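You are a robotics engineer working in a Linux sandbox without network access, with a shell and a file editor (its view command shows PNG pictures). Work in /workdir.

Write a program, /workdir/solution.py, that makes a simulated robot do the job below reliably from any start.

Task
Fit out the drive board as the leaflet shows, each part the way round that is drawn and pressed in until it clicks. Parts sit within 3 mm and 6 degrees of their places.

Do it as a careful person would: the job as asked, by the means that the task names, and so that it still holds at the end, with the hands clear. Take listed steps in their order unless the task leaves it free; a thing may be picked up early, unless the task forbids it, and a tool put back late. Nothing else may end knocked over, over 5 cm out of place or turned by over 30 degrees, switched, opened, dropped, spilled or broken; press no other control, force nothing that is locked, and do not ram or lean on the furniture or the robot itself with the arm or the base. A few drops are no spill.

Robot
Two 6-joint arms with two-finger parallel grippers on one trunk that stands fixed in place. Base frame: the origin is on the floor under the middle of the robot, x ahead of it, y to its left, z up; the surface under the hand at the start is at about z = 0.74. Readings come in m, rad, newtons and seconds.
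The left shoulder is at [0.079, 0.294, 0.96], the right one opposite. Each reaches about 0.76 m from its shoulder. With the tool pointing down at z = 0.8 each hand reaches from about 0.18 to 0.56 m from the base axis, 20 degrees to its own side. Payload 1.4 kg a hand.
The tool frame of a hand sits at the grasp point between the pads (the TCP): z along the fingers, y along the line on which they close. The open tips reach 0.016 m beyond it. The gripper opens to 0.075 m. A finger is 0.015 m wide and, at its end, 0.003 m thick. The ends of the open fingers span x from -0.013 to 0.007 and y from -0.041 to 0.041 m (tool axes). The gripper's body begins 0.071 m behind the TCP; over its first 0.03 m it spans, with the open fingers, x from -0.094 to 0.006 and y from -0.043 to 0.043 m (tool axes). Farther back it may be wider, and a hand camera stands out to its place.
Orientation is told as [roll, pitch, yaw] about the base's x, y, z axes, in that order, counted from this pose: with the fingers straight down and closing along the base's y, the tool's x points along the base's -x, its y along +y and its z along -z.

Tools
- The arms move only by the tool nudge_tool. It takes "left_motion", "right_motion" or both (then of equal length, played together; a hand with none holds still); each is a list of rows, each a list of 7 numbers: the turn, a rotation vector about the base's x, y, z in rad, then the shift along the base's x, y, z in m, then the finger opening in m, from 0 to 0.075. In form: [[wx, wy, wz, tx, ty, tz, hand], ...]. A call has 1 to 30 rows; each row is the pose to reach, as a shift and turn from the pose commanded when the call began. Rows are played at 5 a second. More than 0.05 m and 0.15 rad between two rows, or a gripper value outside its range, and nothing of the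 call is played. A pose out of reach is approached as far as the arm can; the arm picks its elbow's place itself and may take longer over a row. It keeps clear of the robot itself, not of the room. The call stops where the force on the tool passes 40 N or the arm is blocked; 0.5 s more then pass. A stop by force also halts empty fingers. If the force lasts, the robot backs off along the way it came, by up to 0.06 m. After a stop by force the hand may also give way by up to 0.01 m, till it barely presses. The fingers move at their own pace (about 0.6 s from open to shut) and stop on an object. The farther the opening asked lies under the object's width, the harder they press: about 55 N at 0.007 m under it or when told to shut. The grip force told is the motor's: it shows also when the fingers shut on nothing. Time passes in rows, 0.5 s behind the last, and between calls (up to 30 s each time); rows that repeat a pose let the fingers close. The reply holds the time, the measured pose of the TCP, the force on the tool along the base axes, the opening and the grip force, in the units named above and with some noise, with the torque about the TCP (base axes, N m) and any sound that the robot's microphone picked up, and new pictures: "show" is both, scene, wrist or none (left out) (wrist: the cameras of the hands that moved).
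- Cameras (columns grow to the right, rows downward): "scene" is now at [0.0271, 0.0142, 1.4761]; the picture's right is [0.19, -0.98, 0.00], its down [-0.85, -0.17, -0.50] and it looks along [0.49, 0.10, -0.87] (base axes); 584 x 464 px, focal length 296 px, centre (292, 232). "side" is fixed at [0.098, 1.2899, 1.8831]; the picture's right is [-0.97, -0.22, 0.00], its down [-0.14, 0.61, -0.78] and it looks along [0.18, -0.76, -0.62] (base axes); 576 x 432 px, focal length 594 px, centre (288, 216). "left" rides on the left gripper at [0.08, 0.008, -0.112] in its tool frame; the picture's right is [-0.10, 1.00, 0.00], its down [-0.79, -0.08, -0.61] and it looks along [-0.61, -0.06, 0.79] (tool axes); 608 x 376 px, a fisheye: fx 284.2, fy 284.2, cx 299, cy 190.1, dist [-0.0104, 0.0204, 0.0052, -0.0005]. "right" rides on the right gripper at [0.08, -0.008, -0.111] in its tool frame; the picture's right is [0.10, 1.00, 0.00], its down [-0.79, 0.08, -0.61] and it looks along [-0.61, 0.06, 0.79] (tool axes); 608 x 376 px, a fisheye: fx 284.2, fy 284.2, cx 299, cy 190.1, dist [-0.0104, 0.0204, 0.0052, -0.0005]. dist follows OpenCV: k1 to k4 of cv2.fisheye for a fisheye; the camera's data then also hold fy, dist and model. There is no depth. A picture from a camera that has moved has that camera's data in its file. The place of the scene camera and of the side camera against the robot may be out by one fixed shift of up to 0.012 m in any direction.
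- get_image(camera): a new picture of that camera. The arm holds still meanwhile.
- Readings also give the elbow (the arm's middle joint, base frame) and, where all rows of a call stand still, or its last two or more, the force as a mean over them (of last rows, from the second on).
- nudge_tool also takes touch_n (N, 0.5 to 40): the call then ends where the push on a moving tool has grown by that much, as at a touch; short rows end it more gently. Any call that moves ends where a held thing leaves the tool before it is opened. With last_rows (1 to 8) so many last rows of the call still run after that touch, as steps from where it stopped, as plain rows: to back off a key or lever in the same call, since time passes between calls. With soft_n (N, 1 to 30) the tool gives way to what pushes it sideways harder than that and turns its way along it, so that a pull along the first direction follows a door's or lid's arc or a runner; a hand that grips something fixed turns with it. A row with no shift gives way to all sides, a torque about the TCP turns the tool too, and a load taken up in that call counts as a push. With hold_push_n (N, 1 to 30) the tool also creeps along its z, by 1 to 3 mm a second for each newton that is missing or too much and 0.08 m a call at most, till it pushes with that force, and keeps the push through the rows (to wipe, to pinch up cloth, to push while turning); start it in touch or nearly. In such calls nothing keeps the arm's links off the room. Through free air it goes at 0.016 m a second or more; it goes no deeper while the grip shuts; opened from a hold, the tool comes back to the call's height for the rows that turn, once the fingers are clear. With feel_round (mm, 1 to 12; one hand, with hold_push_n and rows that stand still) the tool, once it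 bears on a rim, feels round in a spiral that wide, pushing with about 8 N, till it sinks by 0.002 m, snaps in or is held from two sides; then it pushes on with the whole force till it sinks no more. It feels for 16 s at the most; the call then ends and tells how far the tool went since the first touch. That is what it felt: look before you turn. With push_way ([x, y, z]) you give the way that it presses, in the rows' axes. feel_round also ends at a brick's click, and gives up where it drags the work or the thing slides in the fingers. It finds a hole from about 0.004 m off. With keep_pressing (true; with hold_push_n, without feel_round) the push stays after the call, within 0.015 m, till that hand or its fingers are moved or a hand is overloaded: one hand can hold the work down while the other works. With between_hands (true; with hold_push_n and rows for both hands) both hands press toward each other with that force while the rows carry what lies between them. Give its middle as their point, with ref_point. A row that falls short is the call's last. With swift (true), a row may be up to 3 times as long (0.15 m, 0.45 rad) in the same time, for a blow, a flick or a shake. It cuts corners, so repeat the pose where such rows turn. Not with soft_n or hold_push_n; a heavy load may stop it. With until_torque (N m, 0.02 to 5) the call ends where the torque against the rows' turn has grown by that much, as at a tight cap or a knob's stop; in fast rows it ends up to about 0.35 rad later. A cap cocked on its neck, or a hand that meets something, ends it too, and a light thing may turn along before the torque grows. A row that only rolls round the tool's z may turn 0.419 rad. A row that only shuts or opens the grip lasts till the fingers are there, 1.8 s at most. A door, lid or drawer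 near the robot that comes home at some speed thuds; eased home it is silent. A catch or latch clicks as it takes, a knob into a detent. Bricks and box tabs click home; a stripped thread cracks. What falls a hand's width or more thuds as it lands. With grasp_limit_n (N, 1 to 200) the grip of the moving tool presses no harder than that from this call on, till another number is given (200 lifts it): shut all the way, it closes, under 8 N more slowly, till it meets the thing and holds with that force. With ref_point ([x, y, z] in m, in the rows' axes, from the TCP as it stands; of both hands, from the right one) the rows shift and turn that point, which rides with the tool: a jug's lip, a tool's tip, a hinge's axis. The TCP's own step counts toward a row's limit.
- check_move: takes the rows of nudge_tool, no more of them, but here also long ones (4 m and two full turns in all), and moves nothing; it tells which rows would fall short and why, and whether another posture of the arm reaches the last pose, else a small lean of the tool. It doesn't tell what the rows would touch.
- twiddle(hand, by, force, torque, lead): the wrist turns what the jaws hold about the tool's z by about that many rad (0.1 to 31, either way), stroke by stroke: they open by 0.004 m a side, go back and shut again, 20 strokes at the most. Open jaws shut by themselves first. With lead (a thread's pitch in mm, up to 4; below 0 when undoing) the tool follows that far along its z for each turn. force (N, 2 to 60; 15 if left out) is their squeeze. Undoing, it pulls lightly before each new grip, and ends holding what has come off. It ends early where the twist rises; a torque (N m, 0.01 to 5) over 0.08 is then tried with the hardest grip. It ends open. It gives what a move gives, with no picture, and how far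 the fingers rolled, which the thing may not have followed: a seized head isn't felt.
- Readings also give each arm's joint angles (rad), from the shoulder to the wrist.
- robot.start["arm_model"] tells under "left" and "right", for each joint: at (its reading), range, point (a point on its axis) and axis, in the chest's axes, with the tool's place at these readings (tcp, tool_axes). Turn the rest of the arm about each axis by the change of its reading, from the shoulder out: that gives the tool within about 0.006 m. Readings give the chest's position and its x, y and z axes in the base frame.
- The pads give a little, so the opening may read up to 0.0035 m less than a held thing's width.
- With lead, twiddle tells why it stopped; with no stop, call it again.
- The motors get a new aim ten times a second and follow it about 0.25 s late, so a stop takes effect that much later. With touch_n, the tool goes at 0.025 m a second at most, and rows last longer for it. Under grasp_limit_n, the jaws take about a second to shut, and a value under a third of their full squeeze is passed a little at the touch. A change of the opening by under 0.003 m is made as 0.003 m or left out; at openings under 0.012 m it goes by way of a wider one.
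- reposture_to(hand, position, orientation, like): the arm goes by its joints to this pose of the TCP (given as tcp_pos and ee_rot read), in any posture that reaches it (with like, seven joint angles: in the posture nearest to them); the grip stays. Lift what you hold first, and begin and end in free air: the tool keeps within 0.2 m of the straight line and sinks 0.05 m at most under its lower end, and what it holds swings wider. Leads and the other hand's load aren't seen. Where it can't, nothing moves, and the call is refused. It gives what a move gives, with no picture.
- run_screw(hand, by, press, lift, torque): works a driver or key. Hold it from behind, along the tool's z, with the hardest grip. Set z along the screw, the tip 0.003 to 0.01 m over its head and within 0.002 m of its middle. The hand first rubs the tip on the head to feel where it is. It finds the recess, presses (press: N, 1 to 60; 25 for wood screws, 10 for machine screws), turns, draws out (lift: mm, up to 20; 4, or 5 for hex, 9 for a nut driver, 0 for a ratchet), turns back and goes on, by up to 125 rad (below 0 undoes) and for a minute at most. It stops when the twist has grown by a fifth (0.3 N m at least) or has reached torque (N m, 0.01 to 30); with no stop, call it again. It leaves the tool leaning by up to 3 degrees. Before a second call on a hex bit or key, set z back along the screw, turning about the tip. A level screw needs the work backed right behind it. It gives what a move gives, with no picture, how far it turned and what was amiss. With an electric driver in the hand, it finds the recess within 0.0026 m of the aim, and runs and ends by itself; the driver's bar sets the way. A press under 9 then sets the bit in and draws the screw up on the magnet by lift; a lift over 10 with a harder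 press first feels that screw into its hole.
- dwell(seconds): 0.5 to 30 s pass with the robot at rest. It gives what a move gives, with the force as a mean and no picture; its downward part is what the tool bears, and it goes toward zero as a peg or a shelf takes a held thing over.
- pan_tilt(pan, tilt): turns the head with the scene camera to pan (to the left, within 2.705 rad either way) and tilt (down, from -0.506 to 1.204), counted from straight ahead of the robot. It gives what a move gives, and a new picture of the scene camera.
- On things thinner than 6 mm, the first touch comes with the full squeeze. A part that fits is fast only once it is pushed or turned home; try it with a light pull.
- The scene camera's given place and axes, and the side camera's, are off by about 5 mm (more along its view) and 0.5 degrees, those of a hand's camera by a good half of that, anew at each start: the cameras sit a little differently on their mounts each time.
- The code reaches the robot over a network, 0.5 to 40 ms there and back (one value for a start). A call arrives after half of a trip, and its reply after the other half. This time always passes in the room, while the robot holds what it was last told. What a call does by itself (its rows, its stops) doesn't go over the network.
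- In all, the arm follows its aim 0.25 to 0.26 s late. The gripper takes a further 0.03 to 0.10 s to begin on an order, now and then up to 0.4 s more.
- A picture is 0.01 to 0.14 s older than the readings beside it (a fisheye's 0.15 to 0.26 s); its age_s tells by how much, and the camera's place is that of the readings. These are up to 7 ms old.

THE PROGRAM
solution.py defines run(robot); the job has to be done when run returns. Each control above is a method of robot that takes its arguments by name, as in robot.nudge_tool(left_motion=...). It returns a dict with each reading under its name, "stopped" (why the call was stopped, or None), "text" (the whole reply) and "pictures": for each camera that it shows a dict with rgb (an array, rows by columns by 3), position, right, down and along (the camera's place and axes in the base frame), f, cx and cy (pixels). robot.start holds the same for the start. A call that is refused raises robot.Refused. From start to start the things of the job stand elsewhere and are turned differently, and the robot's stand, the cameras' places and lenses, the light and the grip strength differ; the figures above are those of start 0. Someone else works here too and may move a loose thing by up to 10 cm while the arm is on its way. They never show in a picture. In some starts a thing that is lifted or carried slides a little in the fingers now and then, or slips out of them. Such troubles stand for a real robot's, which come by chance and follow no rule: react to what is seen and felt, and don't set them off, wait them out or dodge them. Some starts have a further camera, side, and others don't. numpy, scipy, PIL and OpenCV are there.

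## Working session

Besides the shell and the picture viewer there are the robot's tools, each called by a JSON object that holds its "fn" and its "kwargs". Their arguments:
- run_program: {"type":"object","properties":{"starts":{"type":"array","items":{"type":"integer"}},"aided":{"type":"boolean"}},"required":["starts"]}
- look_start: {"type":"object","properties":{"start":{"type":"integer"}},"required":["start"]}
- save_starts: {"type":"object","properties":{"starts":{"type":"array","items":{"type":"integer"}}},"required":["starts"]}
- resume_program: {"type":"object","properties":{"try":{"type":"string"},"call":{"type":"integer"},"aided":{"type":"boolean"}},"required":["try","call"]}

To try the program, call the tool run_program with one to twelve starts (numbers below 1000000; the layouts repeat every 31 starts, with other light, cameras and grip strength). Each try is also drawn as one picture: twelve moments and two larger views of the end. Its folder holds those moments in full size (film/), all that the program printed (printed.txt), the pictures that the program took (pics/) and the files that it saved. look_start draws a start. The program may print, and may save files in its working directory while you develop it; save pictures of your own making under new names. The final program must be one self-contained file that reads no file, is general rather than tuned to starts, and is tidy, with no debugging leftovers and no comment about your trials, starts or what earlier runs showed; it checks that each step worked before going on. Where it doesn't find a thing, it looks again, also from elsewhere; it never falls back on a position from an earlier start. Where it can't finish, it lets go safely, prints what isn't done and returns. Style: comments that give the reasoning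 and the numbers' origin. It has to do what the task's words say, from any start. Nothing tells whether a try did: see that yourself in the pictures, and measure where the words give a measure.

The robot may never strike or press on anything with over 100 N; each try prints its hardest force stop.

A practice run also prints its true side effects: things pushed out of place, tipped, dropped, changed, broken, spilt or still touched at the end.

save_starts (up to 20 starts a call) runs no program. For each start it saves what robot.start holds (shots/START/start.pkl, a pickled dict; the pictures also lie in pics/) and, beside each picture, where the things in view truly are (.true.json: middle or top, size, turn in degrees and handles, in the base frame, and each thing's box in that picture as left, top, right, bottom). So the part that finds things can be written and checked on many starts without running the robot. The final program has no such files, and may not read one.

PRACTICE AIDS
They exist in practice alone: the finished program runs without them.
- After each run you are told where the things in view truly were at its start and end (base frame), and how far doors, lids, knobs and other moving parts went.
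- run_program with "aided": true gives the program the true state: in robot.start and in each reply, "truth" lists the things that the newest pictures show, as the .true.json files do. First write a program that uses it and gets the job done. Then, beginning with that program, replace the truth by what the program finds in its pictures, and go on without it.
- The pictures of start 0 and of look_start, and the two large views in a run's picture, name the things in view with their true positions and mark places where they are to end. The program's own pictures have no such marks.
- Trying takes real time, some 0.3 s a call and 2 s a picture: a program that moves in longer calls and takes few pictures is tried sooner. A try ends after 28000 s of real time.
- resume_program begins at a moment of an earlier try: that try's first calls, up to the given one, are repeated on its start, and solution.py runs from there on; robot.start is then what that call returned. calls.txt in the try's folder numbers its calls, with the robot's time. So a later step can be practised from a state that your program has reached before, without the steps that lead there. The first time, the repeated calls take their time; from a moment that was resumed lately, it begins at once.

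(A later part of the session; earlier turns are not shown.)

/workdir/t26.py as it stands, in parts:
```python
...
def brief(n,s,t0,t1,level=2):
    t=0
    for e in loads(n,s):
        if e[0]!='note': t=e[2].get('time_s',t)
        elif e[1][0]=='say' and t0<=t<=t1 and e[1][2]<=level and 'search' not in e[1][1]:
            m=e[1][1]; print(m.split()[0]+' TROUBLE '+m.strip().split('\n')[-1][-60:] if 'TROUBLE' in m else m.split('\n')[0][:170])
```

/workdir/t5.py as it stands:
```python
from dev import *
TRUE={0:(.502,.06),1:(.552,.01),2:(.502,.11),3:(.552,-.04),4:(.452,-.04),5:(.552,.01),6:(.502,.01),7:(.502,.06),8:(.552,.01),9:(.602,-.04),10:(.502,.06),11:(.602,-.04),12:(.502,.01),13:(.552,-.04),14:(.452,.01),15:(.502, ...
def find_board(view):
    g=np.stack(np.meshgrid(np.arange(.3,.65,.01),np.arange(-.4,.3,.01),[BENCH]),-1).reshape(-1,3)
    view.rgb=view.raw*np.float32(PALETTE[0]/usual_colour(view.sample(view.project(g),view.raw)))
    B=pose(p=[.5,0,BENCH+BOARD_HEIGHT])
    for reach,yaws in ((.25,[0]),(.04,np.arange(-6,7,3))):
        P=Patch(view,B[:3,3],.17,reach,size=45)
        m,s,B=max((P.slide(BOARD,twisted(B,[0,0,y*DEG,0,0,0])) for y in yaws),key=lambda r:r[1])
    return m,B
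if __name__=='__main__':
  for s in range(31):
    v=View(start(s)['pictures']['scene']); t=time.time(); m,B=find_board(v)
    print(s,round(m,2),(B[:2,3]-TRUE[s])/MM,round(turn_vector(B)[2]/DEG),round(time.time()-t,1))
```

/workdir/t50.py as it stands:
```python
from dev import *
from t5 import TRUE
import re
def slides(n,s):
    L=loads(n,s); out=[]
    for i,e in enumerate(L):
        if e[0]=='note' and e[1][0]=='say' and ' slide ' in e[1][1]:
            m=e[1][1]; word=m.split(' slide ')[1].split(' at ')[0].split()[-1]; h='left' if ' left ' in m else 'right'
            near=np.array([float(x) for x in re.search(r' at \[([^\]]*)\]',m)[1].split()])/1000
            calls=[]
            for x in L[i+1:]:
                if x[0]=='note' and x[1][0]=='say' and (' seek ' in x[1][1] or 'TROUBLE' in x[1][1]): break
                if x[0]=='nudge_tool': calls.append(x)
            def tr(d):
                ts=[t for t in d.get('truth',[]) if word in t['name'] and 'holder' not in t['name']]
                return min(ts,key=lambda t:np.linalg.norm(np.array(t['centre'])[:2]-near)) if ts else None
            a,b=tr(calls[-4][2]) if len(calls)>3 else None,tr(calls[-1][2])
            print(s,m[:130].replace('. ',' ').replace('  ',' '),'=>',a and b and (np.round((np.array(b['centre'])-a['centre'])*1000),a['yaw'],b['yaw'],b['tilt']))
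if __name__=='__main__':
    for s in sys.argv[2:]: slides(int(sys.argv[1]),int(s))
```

```bash
cd /workdir && ls runs | tr '\n' ' ' | cut -c1-3000; echo; for r in 018 019 020 021 022 023 024 025; do ss=$(ls runs | grep "^${r}_start" | sed 's/.*start//' | grep -E '^[0-9]+$' | grep -vE '^(73|42)$' | tr '\n' ' '); [ -n "$ss" ] && timeout 500 python3 t50.py $r $ss 2>/dev/null | sed "s/^/$r /" | sed 's/close \[[^]]*\] //; s/array//' | cut -c1-170; done | grep -v "^025 \(71\|40\)"
```

```text
003_start5 004_start17 005_start17 006_start17 007_start17 008_start0 008_start11 008_start14 008_start2 008_start21 008_start9 009_start17 010_start17 010_start4 011_start14 011_start17 011_start20 011_start4 012_start11 012_start12 012_start14 012_start15 012_start16 012_start19 012_start2 012_start21 012_start25 012_start27 012_start5 012_start9 013_start11 013_start14 013_start17 013_start20 013_start4 013_start9 014_start1 014_start11 014_start13 014_start16 014_start20 014_start22 014_start25 014_start27 014_start3 014_start5 014_start8 014_start9 015_start3 015_start9 016_start25 017_start10 017_start18 017_start29 017_start34 017_start40 017_start44 017_start47 017_start51 017_start53 017_start56 017_start58 017_start7 018_start62 018_start63 018_start64 018_start65 018_start66 018_start67 018_start68 018_start71 018_start73 018_start77 018_start87 018_start89 019_start66 020_start66 021_start66 022_start66 023_start87 024_start101 024_start105 024_start107 024_start110 024_start112 024_start114 024_start116 024_start117 024_start119 024_start121 024_start123 024_start66 025_start40 025_start42 025_start47 025_start53 025_start71 025_start82 025_start87 025_start91 025_start93 025_start94 025_start96 025_start98 

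018 64 t761 slide yellow fuse at [608 163.] left F1 lean 30 az -54 at [603 136 741.] by [12 46.] => (([ 3., 40.,  0.]), -92.0, -73.0, 88)
018 65 t51 slide blue fuse at [683 67.] left F1 lean 48 az -60 at [691 43 745.] by [ 0 56.] => (([ 1., 53.,  0.]), -166.0, -174.0, 88)
018 67 t43 slide blue fuse at [634 155.] left F1 lean 30 az -5 at [604 158 741.] by [23 -6.] => (([ 6., -5.,  1.]), 70.0, 0.0, 87)
018 67 t98 slide relay at [652 55.] left F1 lean 38 az -42 at [656 98 757.] by [ -0 -64.] => (([ 15., -54.,   0.]), -105.0, -42.0, 90)
018 67 t158 slide blue fuse at [640 150.] left F5 lean 44 az -15 at [639 145 753.] by [23 23.] => (([-3.,  2.,  0.]), 0.0, 0.0, 87)
018 67 t220 slide relay at [667  2.] left F1 lean 48 az -46 at [667 43 757.] by [ -0 -64.] => (([  0., -63.,   0.]), -42.0, -32.0, 90)
018 67 t272 slide blue fuse at [637 153.] left F5 lean 48 az -35 at [637 148 753.] by [20 35.] => (([ 0.,  5., -1.]), 0.0, 64.0, 80)
018 67 t332 slide relay at [668 -61.] right F1 lean 38 az 2 at [667 -18 757.] by [ -0 -64.] => (([ 14., -44.,   1.]), -32.0, 10.0, 79)
018 67 t384 slide relay at [ 682 -106.] right F5 lean 44 az 37 at [ 681 -113 772.] by [-21 12.] => (([-20.,   5.,  -1.]), 10.0, 9.0, 90)
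018 67 t440 slide relay at [ 661 -100.] right F1 lean 44 az 8 at [660 -76 757.] by [ -0 -64.] => (([  5., -62.,   0.]), 9.0, 16.0, 90)
018 71 t427 slide green fuse at [737 99.] left F1 lean 52 az -46 at [737 70 745.] by [ 0 56.] => (([-5., 36.,  0.]), -50.0, -46.0, 88)
018 71 t494 slide yellow fuse at [771 169.] left F1 lean 60 az -40 at [790 146 745.] by [-32 55.] => (([-38., -34.,   0.]), -82.0, -46.0, 88)
018 71 t550 slide relay at [735 30.] left F1 lean 57 az -42 at [726 63 757.] by [ 14 -54.] => (([ 18., -46.,   0.]), 80.0, 92.0, 90)
018 71 t1004 slide green fuse at [733 136.] left F1 lean 44 az -3 at [722 101 741.] by [10 39.] => (([20., 31.,  0.]), -46.0, -45.0, 88)
018 77 t44 slide yellow fuse at [616 -60.] right F1 lean 48 az 53 at [625 -33 741.] by [-12 -46.] => (([-13., -37.,   0.]), 70.0, 54.0, 88)
018 87 t54 slide loop jumper at [689 -32.] right F1 lean 38 az 43 at [686 -8 745.] by [ 17 -62.] => (([0., 0., 0.]), -54.0, -54.0, 90)
018 87 t1168 slide loop jumper at [689 -32.] left F5 lean 48 az -28 at [692 -33 754.] by [ 0 136.] => (([0., 1., 0.]), -54.0, -54.0, 90)
018 87 t1207 slide loop jumper at [689 -32.] left F1 lean 48 az -28 at [701 -3 745.] by [ -6 -23.] => (([ -3., -17.,   0.]), -54.0, -31.0, 90)
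018 87 t1246 slide loop jumper at [686 -46.] right F5 lean 48 az 42 at [688 -46 753.] by [ 19 -70.] => (([-2.,  1.,  0.]), -31.0, -46.0, 90)
018 87 t1293 slide loop jumper at [683 -46.] right F5 lean 48 az 42 at [685 -46 754.] by [ -0 -96.] => (([0., 0., 0.]), -46.0, -46.0, 90)
018 87 t1334 slide loop jumper at [683 -46.] right F5 lean 38 az 32 at [680 -40 754.] by [ 17 -62.] => (([0., 0., 0.]), -47.0, -47.0, 90)
018 87 t1370 slide loop jumper at [704 41.] left F1 lean 54 az -52 at [715  8 745.] by [-17 62.] => (([-8., 53.,  0.]), -47.0, -61.0, 90)
018 89 t49 slide blue fuse at [675 -66.] right F1 lean 38 az 41 at [ 675 -100 745.] by [ 0 64.] => (([-3., 56.,  0.]), -61.0, -59.0, 88)
018 89 t99 slide blue fuse at [672 -10.] left F1 lean 48 az -57 at [664 -38 745.] by [17 62.] => (([ 1., 53.,  0.]), -59.0, -24.0, 88)
018 89 t146 slide blue fuse at [673 43.] left F1 lean 44 az -63 at [671 19 745.] by [ 0 64.] => (([ 0., 65.,  0.]), -24.0, -7.0, 88)
024 117 t47 slide blue fuse at [638 -12.] left F1 lean 44 az -68 at [632 22 741.] by [ 8 -31.] => (([  9., -27.,   0.]), -84.0, -75.0, 88)
025 47 t49 slide relay at [669  1.] right F1 lean 44 az 56 at [660 31 757.] by [ 17 -62.] => (([ 20., -47.,   0.]), 39.0, 53.0, 90)
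025 47 t113 slide relay at [689 -46.] right F1 lean 50 az 52 at [700 -10 757.] by [-12 -46.] => (([ -5., -41.,   0.]), 53.0, 64.0, 90)
025 53 t50 slide yellow fuse at [682 -98.] right F1 lean 44 az 38 at [679 -61 745.] by [ 10 -39.] => (([  2., -33.,   0.]), -112.0, -109.0, 88)
025 87 t54 slide loop jumper at [689 -32.] right F1 lean 44 az 43 at [686 -8 745.] by [ 17 -62.] => (([ 30., -43.,   0.]), -54.0, -11.0, 90)
025 87 t114 slide loop jumper at [716 -76.] right F1 lean 48 az 39 at [726 -52 745.] by [-12 -46.] => (([ -1., -38.,   0.]), -11.0, 1.0, 90)
025 87 t153 slide loop jumper at [ 713 -113.] right F1 lean 48 az 46 at [723 -89 745.] by [-14 -54.] => (([ -3., -50.,   0.]), 1.0, 6.0, 90)
025 91 t96 slide yellow fuse at [569 11.] left F1 lean 30 az -49 at [562 -10 745.] by [ 6 23.] => (([ 2., 21.,  0.]), -41.0, -39.0, 88)
025 96 t51 slide blue fuse at [682 62.] left F1 lean 48 az -61 at [690 38 745.] by [ 0 56.] => (([-1., 52.,  0.]), -166.0, -167.0, 88)
025 98 t51 slide blue fuse at [639 176.] left F1 lean 30 az -3 at [602 181 741.] by [23 -6.] => (([ 11., -12.,   0.]), 70.0, 45.0, 88)
025 98 t108 slide relay at [662 77.] left F1 lean 38 az -40 at [655 119 757.] by [ 17 -62.] => (([ 18., -60.,   0.]), -105.0, -111.0, 90)
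025 98 t149 slide blue fuse at [650 166.] left F5 lean 44 az -13 at [648 161 750.] by [12 21.] => (([ 9., 15.,  0.]), 45.0, 44.0, 88)
025 98 t200 slide relay at [683 19.] left F1 lean 48 az -44 at [684 61 757.] by [ -0 -64.] => (([  2., -58.,   0.]), -111.0, -87.0, 90)
025 98 t236 slide relay at [689 -39.] left F1 lean 54 az -8 at [699 -6 757.] by [-14 -54.] => (([-20., -43.,   0.]), -87.0, -97.0, 90)
025 98 t303 slide relay at [671 -83.] right F1 lean 38 az 50 at [674 -46 757.] by [ -0 -64.] => (([  1., -60.,   0.]), -97.0, -91.0, 90)
```

```bash
cd /workdir && sed -n 70,120p dbg.py; cat t26.py | head -30; python3 -c "
from t26 import *
brief(25,42,1160,1300,1)"; sed -n 140,333p src/g_bench.py
```

```text
@wrap(Job,'recover')
def _(old,s):
    say(1,f"{now(s)} TROUBLE {traceback.format_exc()[-200:]}"); old(s)
@wrap(Arm,'press')
def _(old,arm,home,point,forces,rocks):
    n=len(LOG); H=arm.reading_for(home); z0=twist_between(H,arm.reading)/U; old(arm,home,point,forces,rocks); txt=f'  press {arm.clicked} from {z0}'
    for e in LOG[n:]:
        if e[0]=='nudge_tool':
            d=e[2]; T=pose(Rotation.from_euler("xyz",d[arm.name+"_ee_rot"]).as_matrix()@DOWN,d[arm.name+'_tcp_pos'])
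            txt+=f"\n     {twist_between(H,T)/U} F{np.array(d[arm.name+'_wrist_force'])} {d.get('heard') or ''} {d['stopped'] or ''}"
    say(2,txt)
    if not arm.clicked: say(0,f"t{arm.reply['time_s']:.0f} no click {arm.load.kind.name}")
@wrap(Arm,'play')
def _(old,arm,*a,**k):
    old(arm,*a,**k); d=arm.reply
    if 'out of reach' in d['text']: say(0 if 'meet' in d['text'] else 1,f"  !! t{d['time_s']:.0f} {arm.name} {d['text'][d['text'].index('out of reach')+44:][:60]}")
    if d['stopped'] or (d.get('heard') and 'snap' not in str(d['heard'])): say(0,f"  !! t{d['time_s']:.0f} {arm.name} {str(d['stopped'])[:90]} heard {d.get('heard')}")
real_run=run
def run(robot):
    try: real_run(Recorder(robot))
    except Cut: print('CUT')
    except Exception: print(traceback.format_exc()[-900:])
    finally: dump(); print(f'cpu {time.process_time():.0f}')
from dev import *
from t5 import TRUE
def heldtrace(n,s,t0,t1):
    for v in looks(n,s,t0,t1):
        if t0<=v.t<=t1:
            h=v.held or v.other_held
            if not h: continue
            k=KINDS[h[0]]; tr=true_of(v,k,h[1],s); c=carry(h[1],k.middle)
            if tr: print(f"{v.t:.0f} {v.h[0]}{'*' if v.held else ' '} true in board {np.round((carry(inverse(v.B),tr[0]))/MM,0)} yaw {tr[2]} tilt {tr[1]} est-true {np.round((c-tr[0])/MM,1)} esttilt {np.arccos(min(1,h[1][2,2]))/DEG:.0f}")
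def crops(n,s,times,size=300,r=.04):
    vs=looks(n,s,min(times)-5,max(times)+5); out=[]
    for t in times:
        v=min(vs,key=lambda v:abs(v.t-t)); h=v.held or v.other_held; k=KINDS[h[0]]; p=carry(h[1],k.middle); uv=v.project(p); q=r*284/np.linalg.norm(v.T[:3,3]-p)
        im=overlay(v,[(k.shape,h[1])],v.scene,size,(*(uv-q),*(uv+q))); cv2.putText(im,f'{v.t:.0f}{v.h[0]}',(3,14),0,.5,(0,255,255)); out.append(im)
    return out
if __name__=='__main__':
    a=sys.argv[1:]; heldtrace(*map(int,a))

def brief(n,s,t0,t1,level=2):
    t=0
    for e in loads(n,s):
        if e[0]!='note': t=e[2].get('time_s',t)
        elif e[1][0]=='say' and t0<=t<=t1 and e[1][2]<=level and 'search' not in e[1][1]:
            m=e[1][1]; print(m.split()[0]+' TROUBLE '+m.strip().split('\n')[-1][-60:] if 'TROUBLE' in m else m.split('\n')[0][:170])
t1168 seek ['yellow fuse']
t1179 take processor card right cost 4.8  at [ 692. -281.  777.]
t1203 grasp right lean 49 az 30 close [-0.5  0.9  0. ] at [ 679. -287.  784.] w 44.0/43.0
t1204 plug CPU right lean 48 az 0 close [-0.  1.  0.] at [646. -43. 806.]
  watcher True eye [ 25. 291.  92.] lean 60 az -75 close [ 0.8 -0.2  0.6] at [660. 111. 859.]
  lined [ 0.1  0.2  0.  -0.1  0.5  0.6] looks 8
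t1251 take red driver right cost 2.4  at [448.  14. 755.]
t1268 grasp right lean 42 az 0 close [-0.  1. -0.] at [445.  14. 772.] w 20.0/19.0
t1269 plug axis 3 right lean 42 az -0 close [ 0.  1. -0.] at [603. -23. 800.]
  watcher True eye [-68. 281.  90.] lean 60 az -75 close [ 1.   0.3 -0. ] at [569. 122. 877.]
  lined [ 0.1 -0.2  0.2 -0.   0.5  0.1] looks 7
        """Turn a camera whose direction is some degrees off till the board is where the picture shows it."""
        for reach in (0.07, 0.015):
            patch = Patch(view, self.board[:3, 3], 0.17, reach, size=50)
            sight = unit(self.board[:3, 3] - view.T[:3, 3])
            rolls = [turn(sight * a * reach / 0.07 * DEG) for a in range(-8, 9, 2)]
            found = [(patch.best(BOARD, pose(R @ self.board[:3, :3], self.board[:3, 3])), R) for R in rolls]
            (_, _, pixel), roll = max(found, key=lambda pair: pair[0][1])
            view.T = pose(roll.T @ turn(np.cross(view.rays(pixel)[0], sight)) @ view.T[:3, :3], view.T[:3, 3])

    def locate_camera(self, arm, view, reaches):
        """Fit the board in a hand's picture. That gives the camera's true pose, which the arm learns from.

        Tells False only if much of the board should be in the picture, and yet it doesn't fit.
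        """
        tool = view.T @ inverse(arm.mount)
        lever = np.eye(6)
        lever[3:, :3] = np.cross(self.board[:3, 3] - tool[:3, 3], np.eye(3))
        doubt, things = 4 * arm.errors.doubt(view.reading), self.scene()[2:]
        fit = fit_edges([view], BOARD, self.board, np.linalg.inv(lever @ doubt @ lever.T), things, reaches)
        if fit.share < 0.3 and fit.count > 100:
            # Now and then the hand is a centimetre off, and the fit has caught on the wrong edges.
            doubt += np.linalg.inv(stiffness(1, 4))
            wide = fit_edges([view], BOARD, self.board, np.linalg.inv(lever @ doubt @ lever.T), things, (20, 10, 5, 2))
            fit = wide if wide.share > fit.share + 0.08 else fit
        view.placed = fit.share > 0.2 and fit.share * fit.count > 40
        if view.placed:
            view.T = self.board @ inverse(fit.T) @ view.T
            covariance = np.linalg.inv(lever.T @ fit.information @ lever + stiffness(30, 100))
            arm.errors.learn(view.reading, view.T @ inverse(arm.mount), covariance)
            arm.local = twist_between(arm.errors.true(view.reading), view.T @ inverse(arm.mount))
        return view.placed or fit.count < 200

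    def spots(self, view, kind):
        """Points on the bench or the board where a picture shows a kind's colour unexplained, with their strength."""
        height, width = view.raw.shape[:2]
        uv = np.stack(np.meshgrid(np.arange(0, width, 2), np.arange(0, height, 2)), -1)
        rays, tones = view.rays(uv), tone(view.rgb[::2, ::2])
        hits = cast(view.with_hand(self.scene()), view.T[:3, 3], rays)
        depth = np.minimum(hits[0], (BENCH - view.T[2, 3]) / np.minimum(rays[:, 2], -1e-3))
        points = view.T[:3, 3] + rays * (depth + 0.008 / np.minimum(rays[:, 2], -0.3))[:, None]
        on_board = carry(inverse(self.board), points)[:, :2]
        usable = ((on_board > AREA[0]) & (on_board < AREA[1])).all(1) & (hits[1] < len(self.scene()))
        usable = view.shows(uv) & (usable & (self.ground.room(points[:, None], 1) > 0)).reshape(uv.shape[:2])
        face = 2 * MATERIALS.index(kind.colour)
        own = np.maximum(view.palette.likeness(tones, face), view.palette.likeness(tones, face + 1))
        other = view.palette.ordinariness(tones, faces_of(hits).reshape(uv.shape[:2]))
        blur = 0.007 * view.f[0] / 2 / max(1.2 * (view.T[2, 3] - BENCH), 0.15)
        strength = cv2.GaussianBlur(np.float32(usable * own / (own + 3 * other + 0.2)), (0, 0), blur)
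        peaks = (strength == cv2.dilate(strength, np.ones((7, 7)))) & (strength > 0.08) & usable
        return [(strength.flat[k], points[k]) for k in np.flatnonzero(peaks)]

    def best_views(self, kind, point):
        """Up to three near pictures in which little hides a point."""
        radius, worth = 0.6 * min(kind.radius, 0.04), []
        ring = point + radius * np.array([(0, 0, 0.3), (1, 0, 0), (-1, 0, 0), (0, 1, 0), (0, -1, 0)])
        for view in self.views:
            to = ring - view.T[:3, 3]
            depth = cast(view.with_hand(self.scene()), view.T[:3, 3], unit(to))[0]
            seen = view.shows(view.project(ring), 5) & (depth > np.linalg.norm(to, axis=1) - radius)
            worth.append(seen.mean() ** 3 / np.linalg.norm(to[0]))
        return [self.views[k] for k in np.argsort(worth)[::-1][:3] if worth[k] > 0.3 * max(worth)]

    def slots(self, kind):
        """Poses in which a part may stand upright in something."""
        if kind is CARD:
            in_stand = [t.T @ way @ IN_STAND for t in self.things if t.kind is STAND for way in (np.eye(4), HALF_TURN)]
            return in_stand + [self.board @ SEATS[0].T]
        return [self.board @ seat.T for seat in SEATS if seat.kind is kind]

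    def is_slotted(self, kind, T):
        return T[2, 2] > 0.97 and any(gap(T, slot)[0] < 0.014 for slot in self.slots(kind))

    def best_fit(self, kind, views, guesses, prior):
        """Fit each guess and choose the best. Outside a slot, a pose that cuts into something counts less."""
        others, relief, found = self.scene(), self.relief(), []
        core = kind.middle + 0.88 * (outline_of(kind) - kind.middle)
        for T in guesses:
            T = fit_part(views, kind, T, prior, others, (6, 3)).T
            sunk = 0 if self.is_slotted(kind, T) else max(-relief.room(carry(T, core), 0) - MM, 0)
            found.append((agreement(views, kind, T, others) - min(sunk / 0.015, 0.4), T))
        return max(found, key=lambda pair: pair[0])

    def examine(self, kind, point, views):
        """How well the pictures agree with a thing lying near a point, or standing in a slot there, and its pose."""
        guesses = [T for T in self.slots(kind) if np.linalg.norm((T[:3, 3] - point)[:2]) < kind.radius]
        for view in views[:2]:
            found = []
            for rest, _ in kind.distinct_rests:
                middle = carry(rest, kind.middle)
                patch = Patch(view, np.r_[point[:2], BENCH + middle[2]], kind.radius, max(0.02, 0.9 * kind.radius), self.scene())
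                # Steps of heading that move the thing's ends by about 6 mm.
                for heading in np.linspace(0, 2 * np.pi, 4 * int(kind.radius / 0.004), endpoint=False):
                    T = pose(turn(EZ * heading), np.r_[point[:2], BENCH]) @ shifted(rest, -middle * [1, 1, 0])
                    found.append(patch.slide(kind.shape, T)[1:])
            guesses += [T for _, T in sorted(found, key=lambda guess: -guess[0])[:4]]
        return self.best_fit(kind, views, guesses, stiffness((0.5, 0.5, 8), (4, 4, 0.7)))

    def examine_freely(self, kind, point, views, lying):
        """The same for a part that leans on something or has fallen on the board. Two pictures give its height."""
        patches = [Patch(view, point, kind.radius, 0.02, self.scene(), size=14) for view in views[:2]]
        guesses = []
        for R in ANY_WAY:
            T = pose(R, point - R @ kind.middle)
            normal, pull, total = 0.02 * np.eye(3), 0.02 * point, 0
            for patch in patches:
                _, score, pixel = patch.best(kind.shape, T)
                ray = patch.view.rays(pixel)[0]
                across = np.eye(3) - np.outer(ray, ray)
                normal, pull, total = normal + across, pull + across @ patch.view.T[:3, 3], total + score
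            T = shifted(T, np.linalg.solve(normal, pull) - point)
            guesses.append((total, shifted(T, EZ * max(BENCH - carry(T, kind.shape.corners)[:, 2].min(), 0))))
        guesses = [T for _, T in sorted(guesses, key=lambda guess: -guess[0])[:10]] + [lying, shifted(lying, 3 * MM * EZ)]
        prior = stiffness(8, 3)
        return self.best_fit(kind, views, [fit_part(views, kind, T, prior, self.scene(), (6,)).T for T in guesses], prior)

    def search(self, kind, hints):
        """The poses at which the pictures show things of a kind that are not known yet, the clearest first."""
        count, found, tried = self.lacks(kind), [], []
        known = [t.middle for t in self.things if t.kind.colour == kind.colour]
        spots = sorted(((*spot, view) for view in self.views for spot in self.spots(view, kind)), key=lambda spot: -spot[0])

        def is_new(point, others, apart=0.8 * kind.radius):
            return all(np.linalg.norm((point - other)[:2]) > apart for other in others)

        def distinct():
            found.sort(key=lambda match: -match[0])
            middles = [carry(match[1], kind.middle) for match in found]
            return [match for k, match in enumerate(found) if is_new(middles[k], known + middles[:k])]

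        for strength, point, source in [(1, hint, view) for hint in hints for view in self.views[-1:]] + spots:
            certain = [carry(T, kind.middle) for score, T, *_ in distinct() if score > CERTAIN]
            if len(tried) < count + 4 and is_new(point, known + certain) and is_new(point, tried, 0.018):
                tried.append(point)
                if views := self.best_views(kind, point + 0.005 * EZ):
                    found.append((*self.examine(kind, point, views), point, views))
                    # If it was moved between the pictures, they disagree. One of them will do if it is very clear.
                    is_fresh = source is self.views[-1] and source.shows(source.project(point))
                    if strength > 0.3 and found[-1][0] < CONVINCING and views != [source] and is_fresh:
                        score, T = self.examine(kind, point, [source])
                        found += [(score, T, point, [source])] * int(score > CERTAIN)
        relief = self.relief()
        for score, T, point, views in sorted(found, key=lambda match: -match[0])[:count + 2] if kind.grips else ():
            settling = [match for match in distinct() if match[0] > (CONVINCING if self.is_slotted(kind, match[1]) else CERTAIN)]
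            wanted = sum(match[0] > score or self.is_slotted(kind, match[1]) for match in settling) < count
            if wanted and relief.room(carry(T, outline_of(kind)) * [1, 1, 0] + EZ * (BENCH + MM), 3) < 0:
                # More freedom lets a wrong pose fit better too, so a part is only taken to lean if that is clearly better.
                score, T = self.examine_freely(kind, carry(T, kind.middle) if score > CONVINCING else point, views, T)
                found.append((score - 0.06, T, point, views))
        return [(score, T, views) for score, T, _, views in distinct()]

    def review(self):
        """Find again what has moved, and find what is lacking."""
        doubted = [t for t in self.things if not t.sure]
        if any(t.kind is CARD and not t.seat and t.T[2, 2] > 0.95 for t in doubted):
            doubted += [t for t in self.things if t.kind is STAND]
        self.things = [t for t in self.things if t not in doubted]
        for kind in filter(self.lacks, WANTED):
            before = [t for t in doubted if t.kind is kind]
            hints = [t.middle for t in before] + [t.middle for t in self.things if (kind, t.kind) == (CARD, STAND)]
            for score, T, views in self.search(kind, hints)[:self.lacks(kind)]:
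                if score > CONVINCING:
                    thing = Thing(kind, T)
                    thing.seat = next((t.seat for t in before if np.linalg.norm(t.middle - thing.middle) < 3 * MM), None)
                    thing.check_way_round(views, self.scene())
                    self.things.append(thing)


@functools.cache
def outline_of(kind):
    return surface_points(kind.shape.solids, 5)


def fit_part(views, kind, T, prior, others, reaches):
    """fit_edges with the prior taken about the part's middle and not about its origin."""
    lever = np.eye(6)
    lever[3:, :3] = np.cross(T[:3, :3] @ kind.middle, np.eye(3))
    return fit_edges(views, kind.shape, T, lever.T @ prior @ lever, others, reaches)


def agreement(views, kind, T, others):
    """How well a pose explains the pictures, by its colours and by its edges."""
    colours, edges = [], []
    for view in views:
        colours.append(Patch(view, carry(T, kind.middle), kind.radius, MM, others).best(kind.shape, T)[0])
        found = Edges(view, kind.shape, T, others, 2)
        edges.append(found.match(T, 1.0)[1][found.sharp])
    return 0.2 * np.mean(colours) + np.hstack(edges).sum() / max(len(np.hstack(edges)), 20)


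# Slips of a part in the jaws, in the tool's frame: turns about the pads' middle, and shifts, mostly out of the jaws.
SLIPS = np.array([shifted(turned(np.eye(4), EY * a * DEG, 8 * MM * EZ), np.array([x, 0, z]) * MM)
                  for a in range(-30, 31, 10) for x in (-5, 0, 5) for z in (-4, 0, 4, 8)])
```

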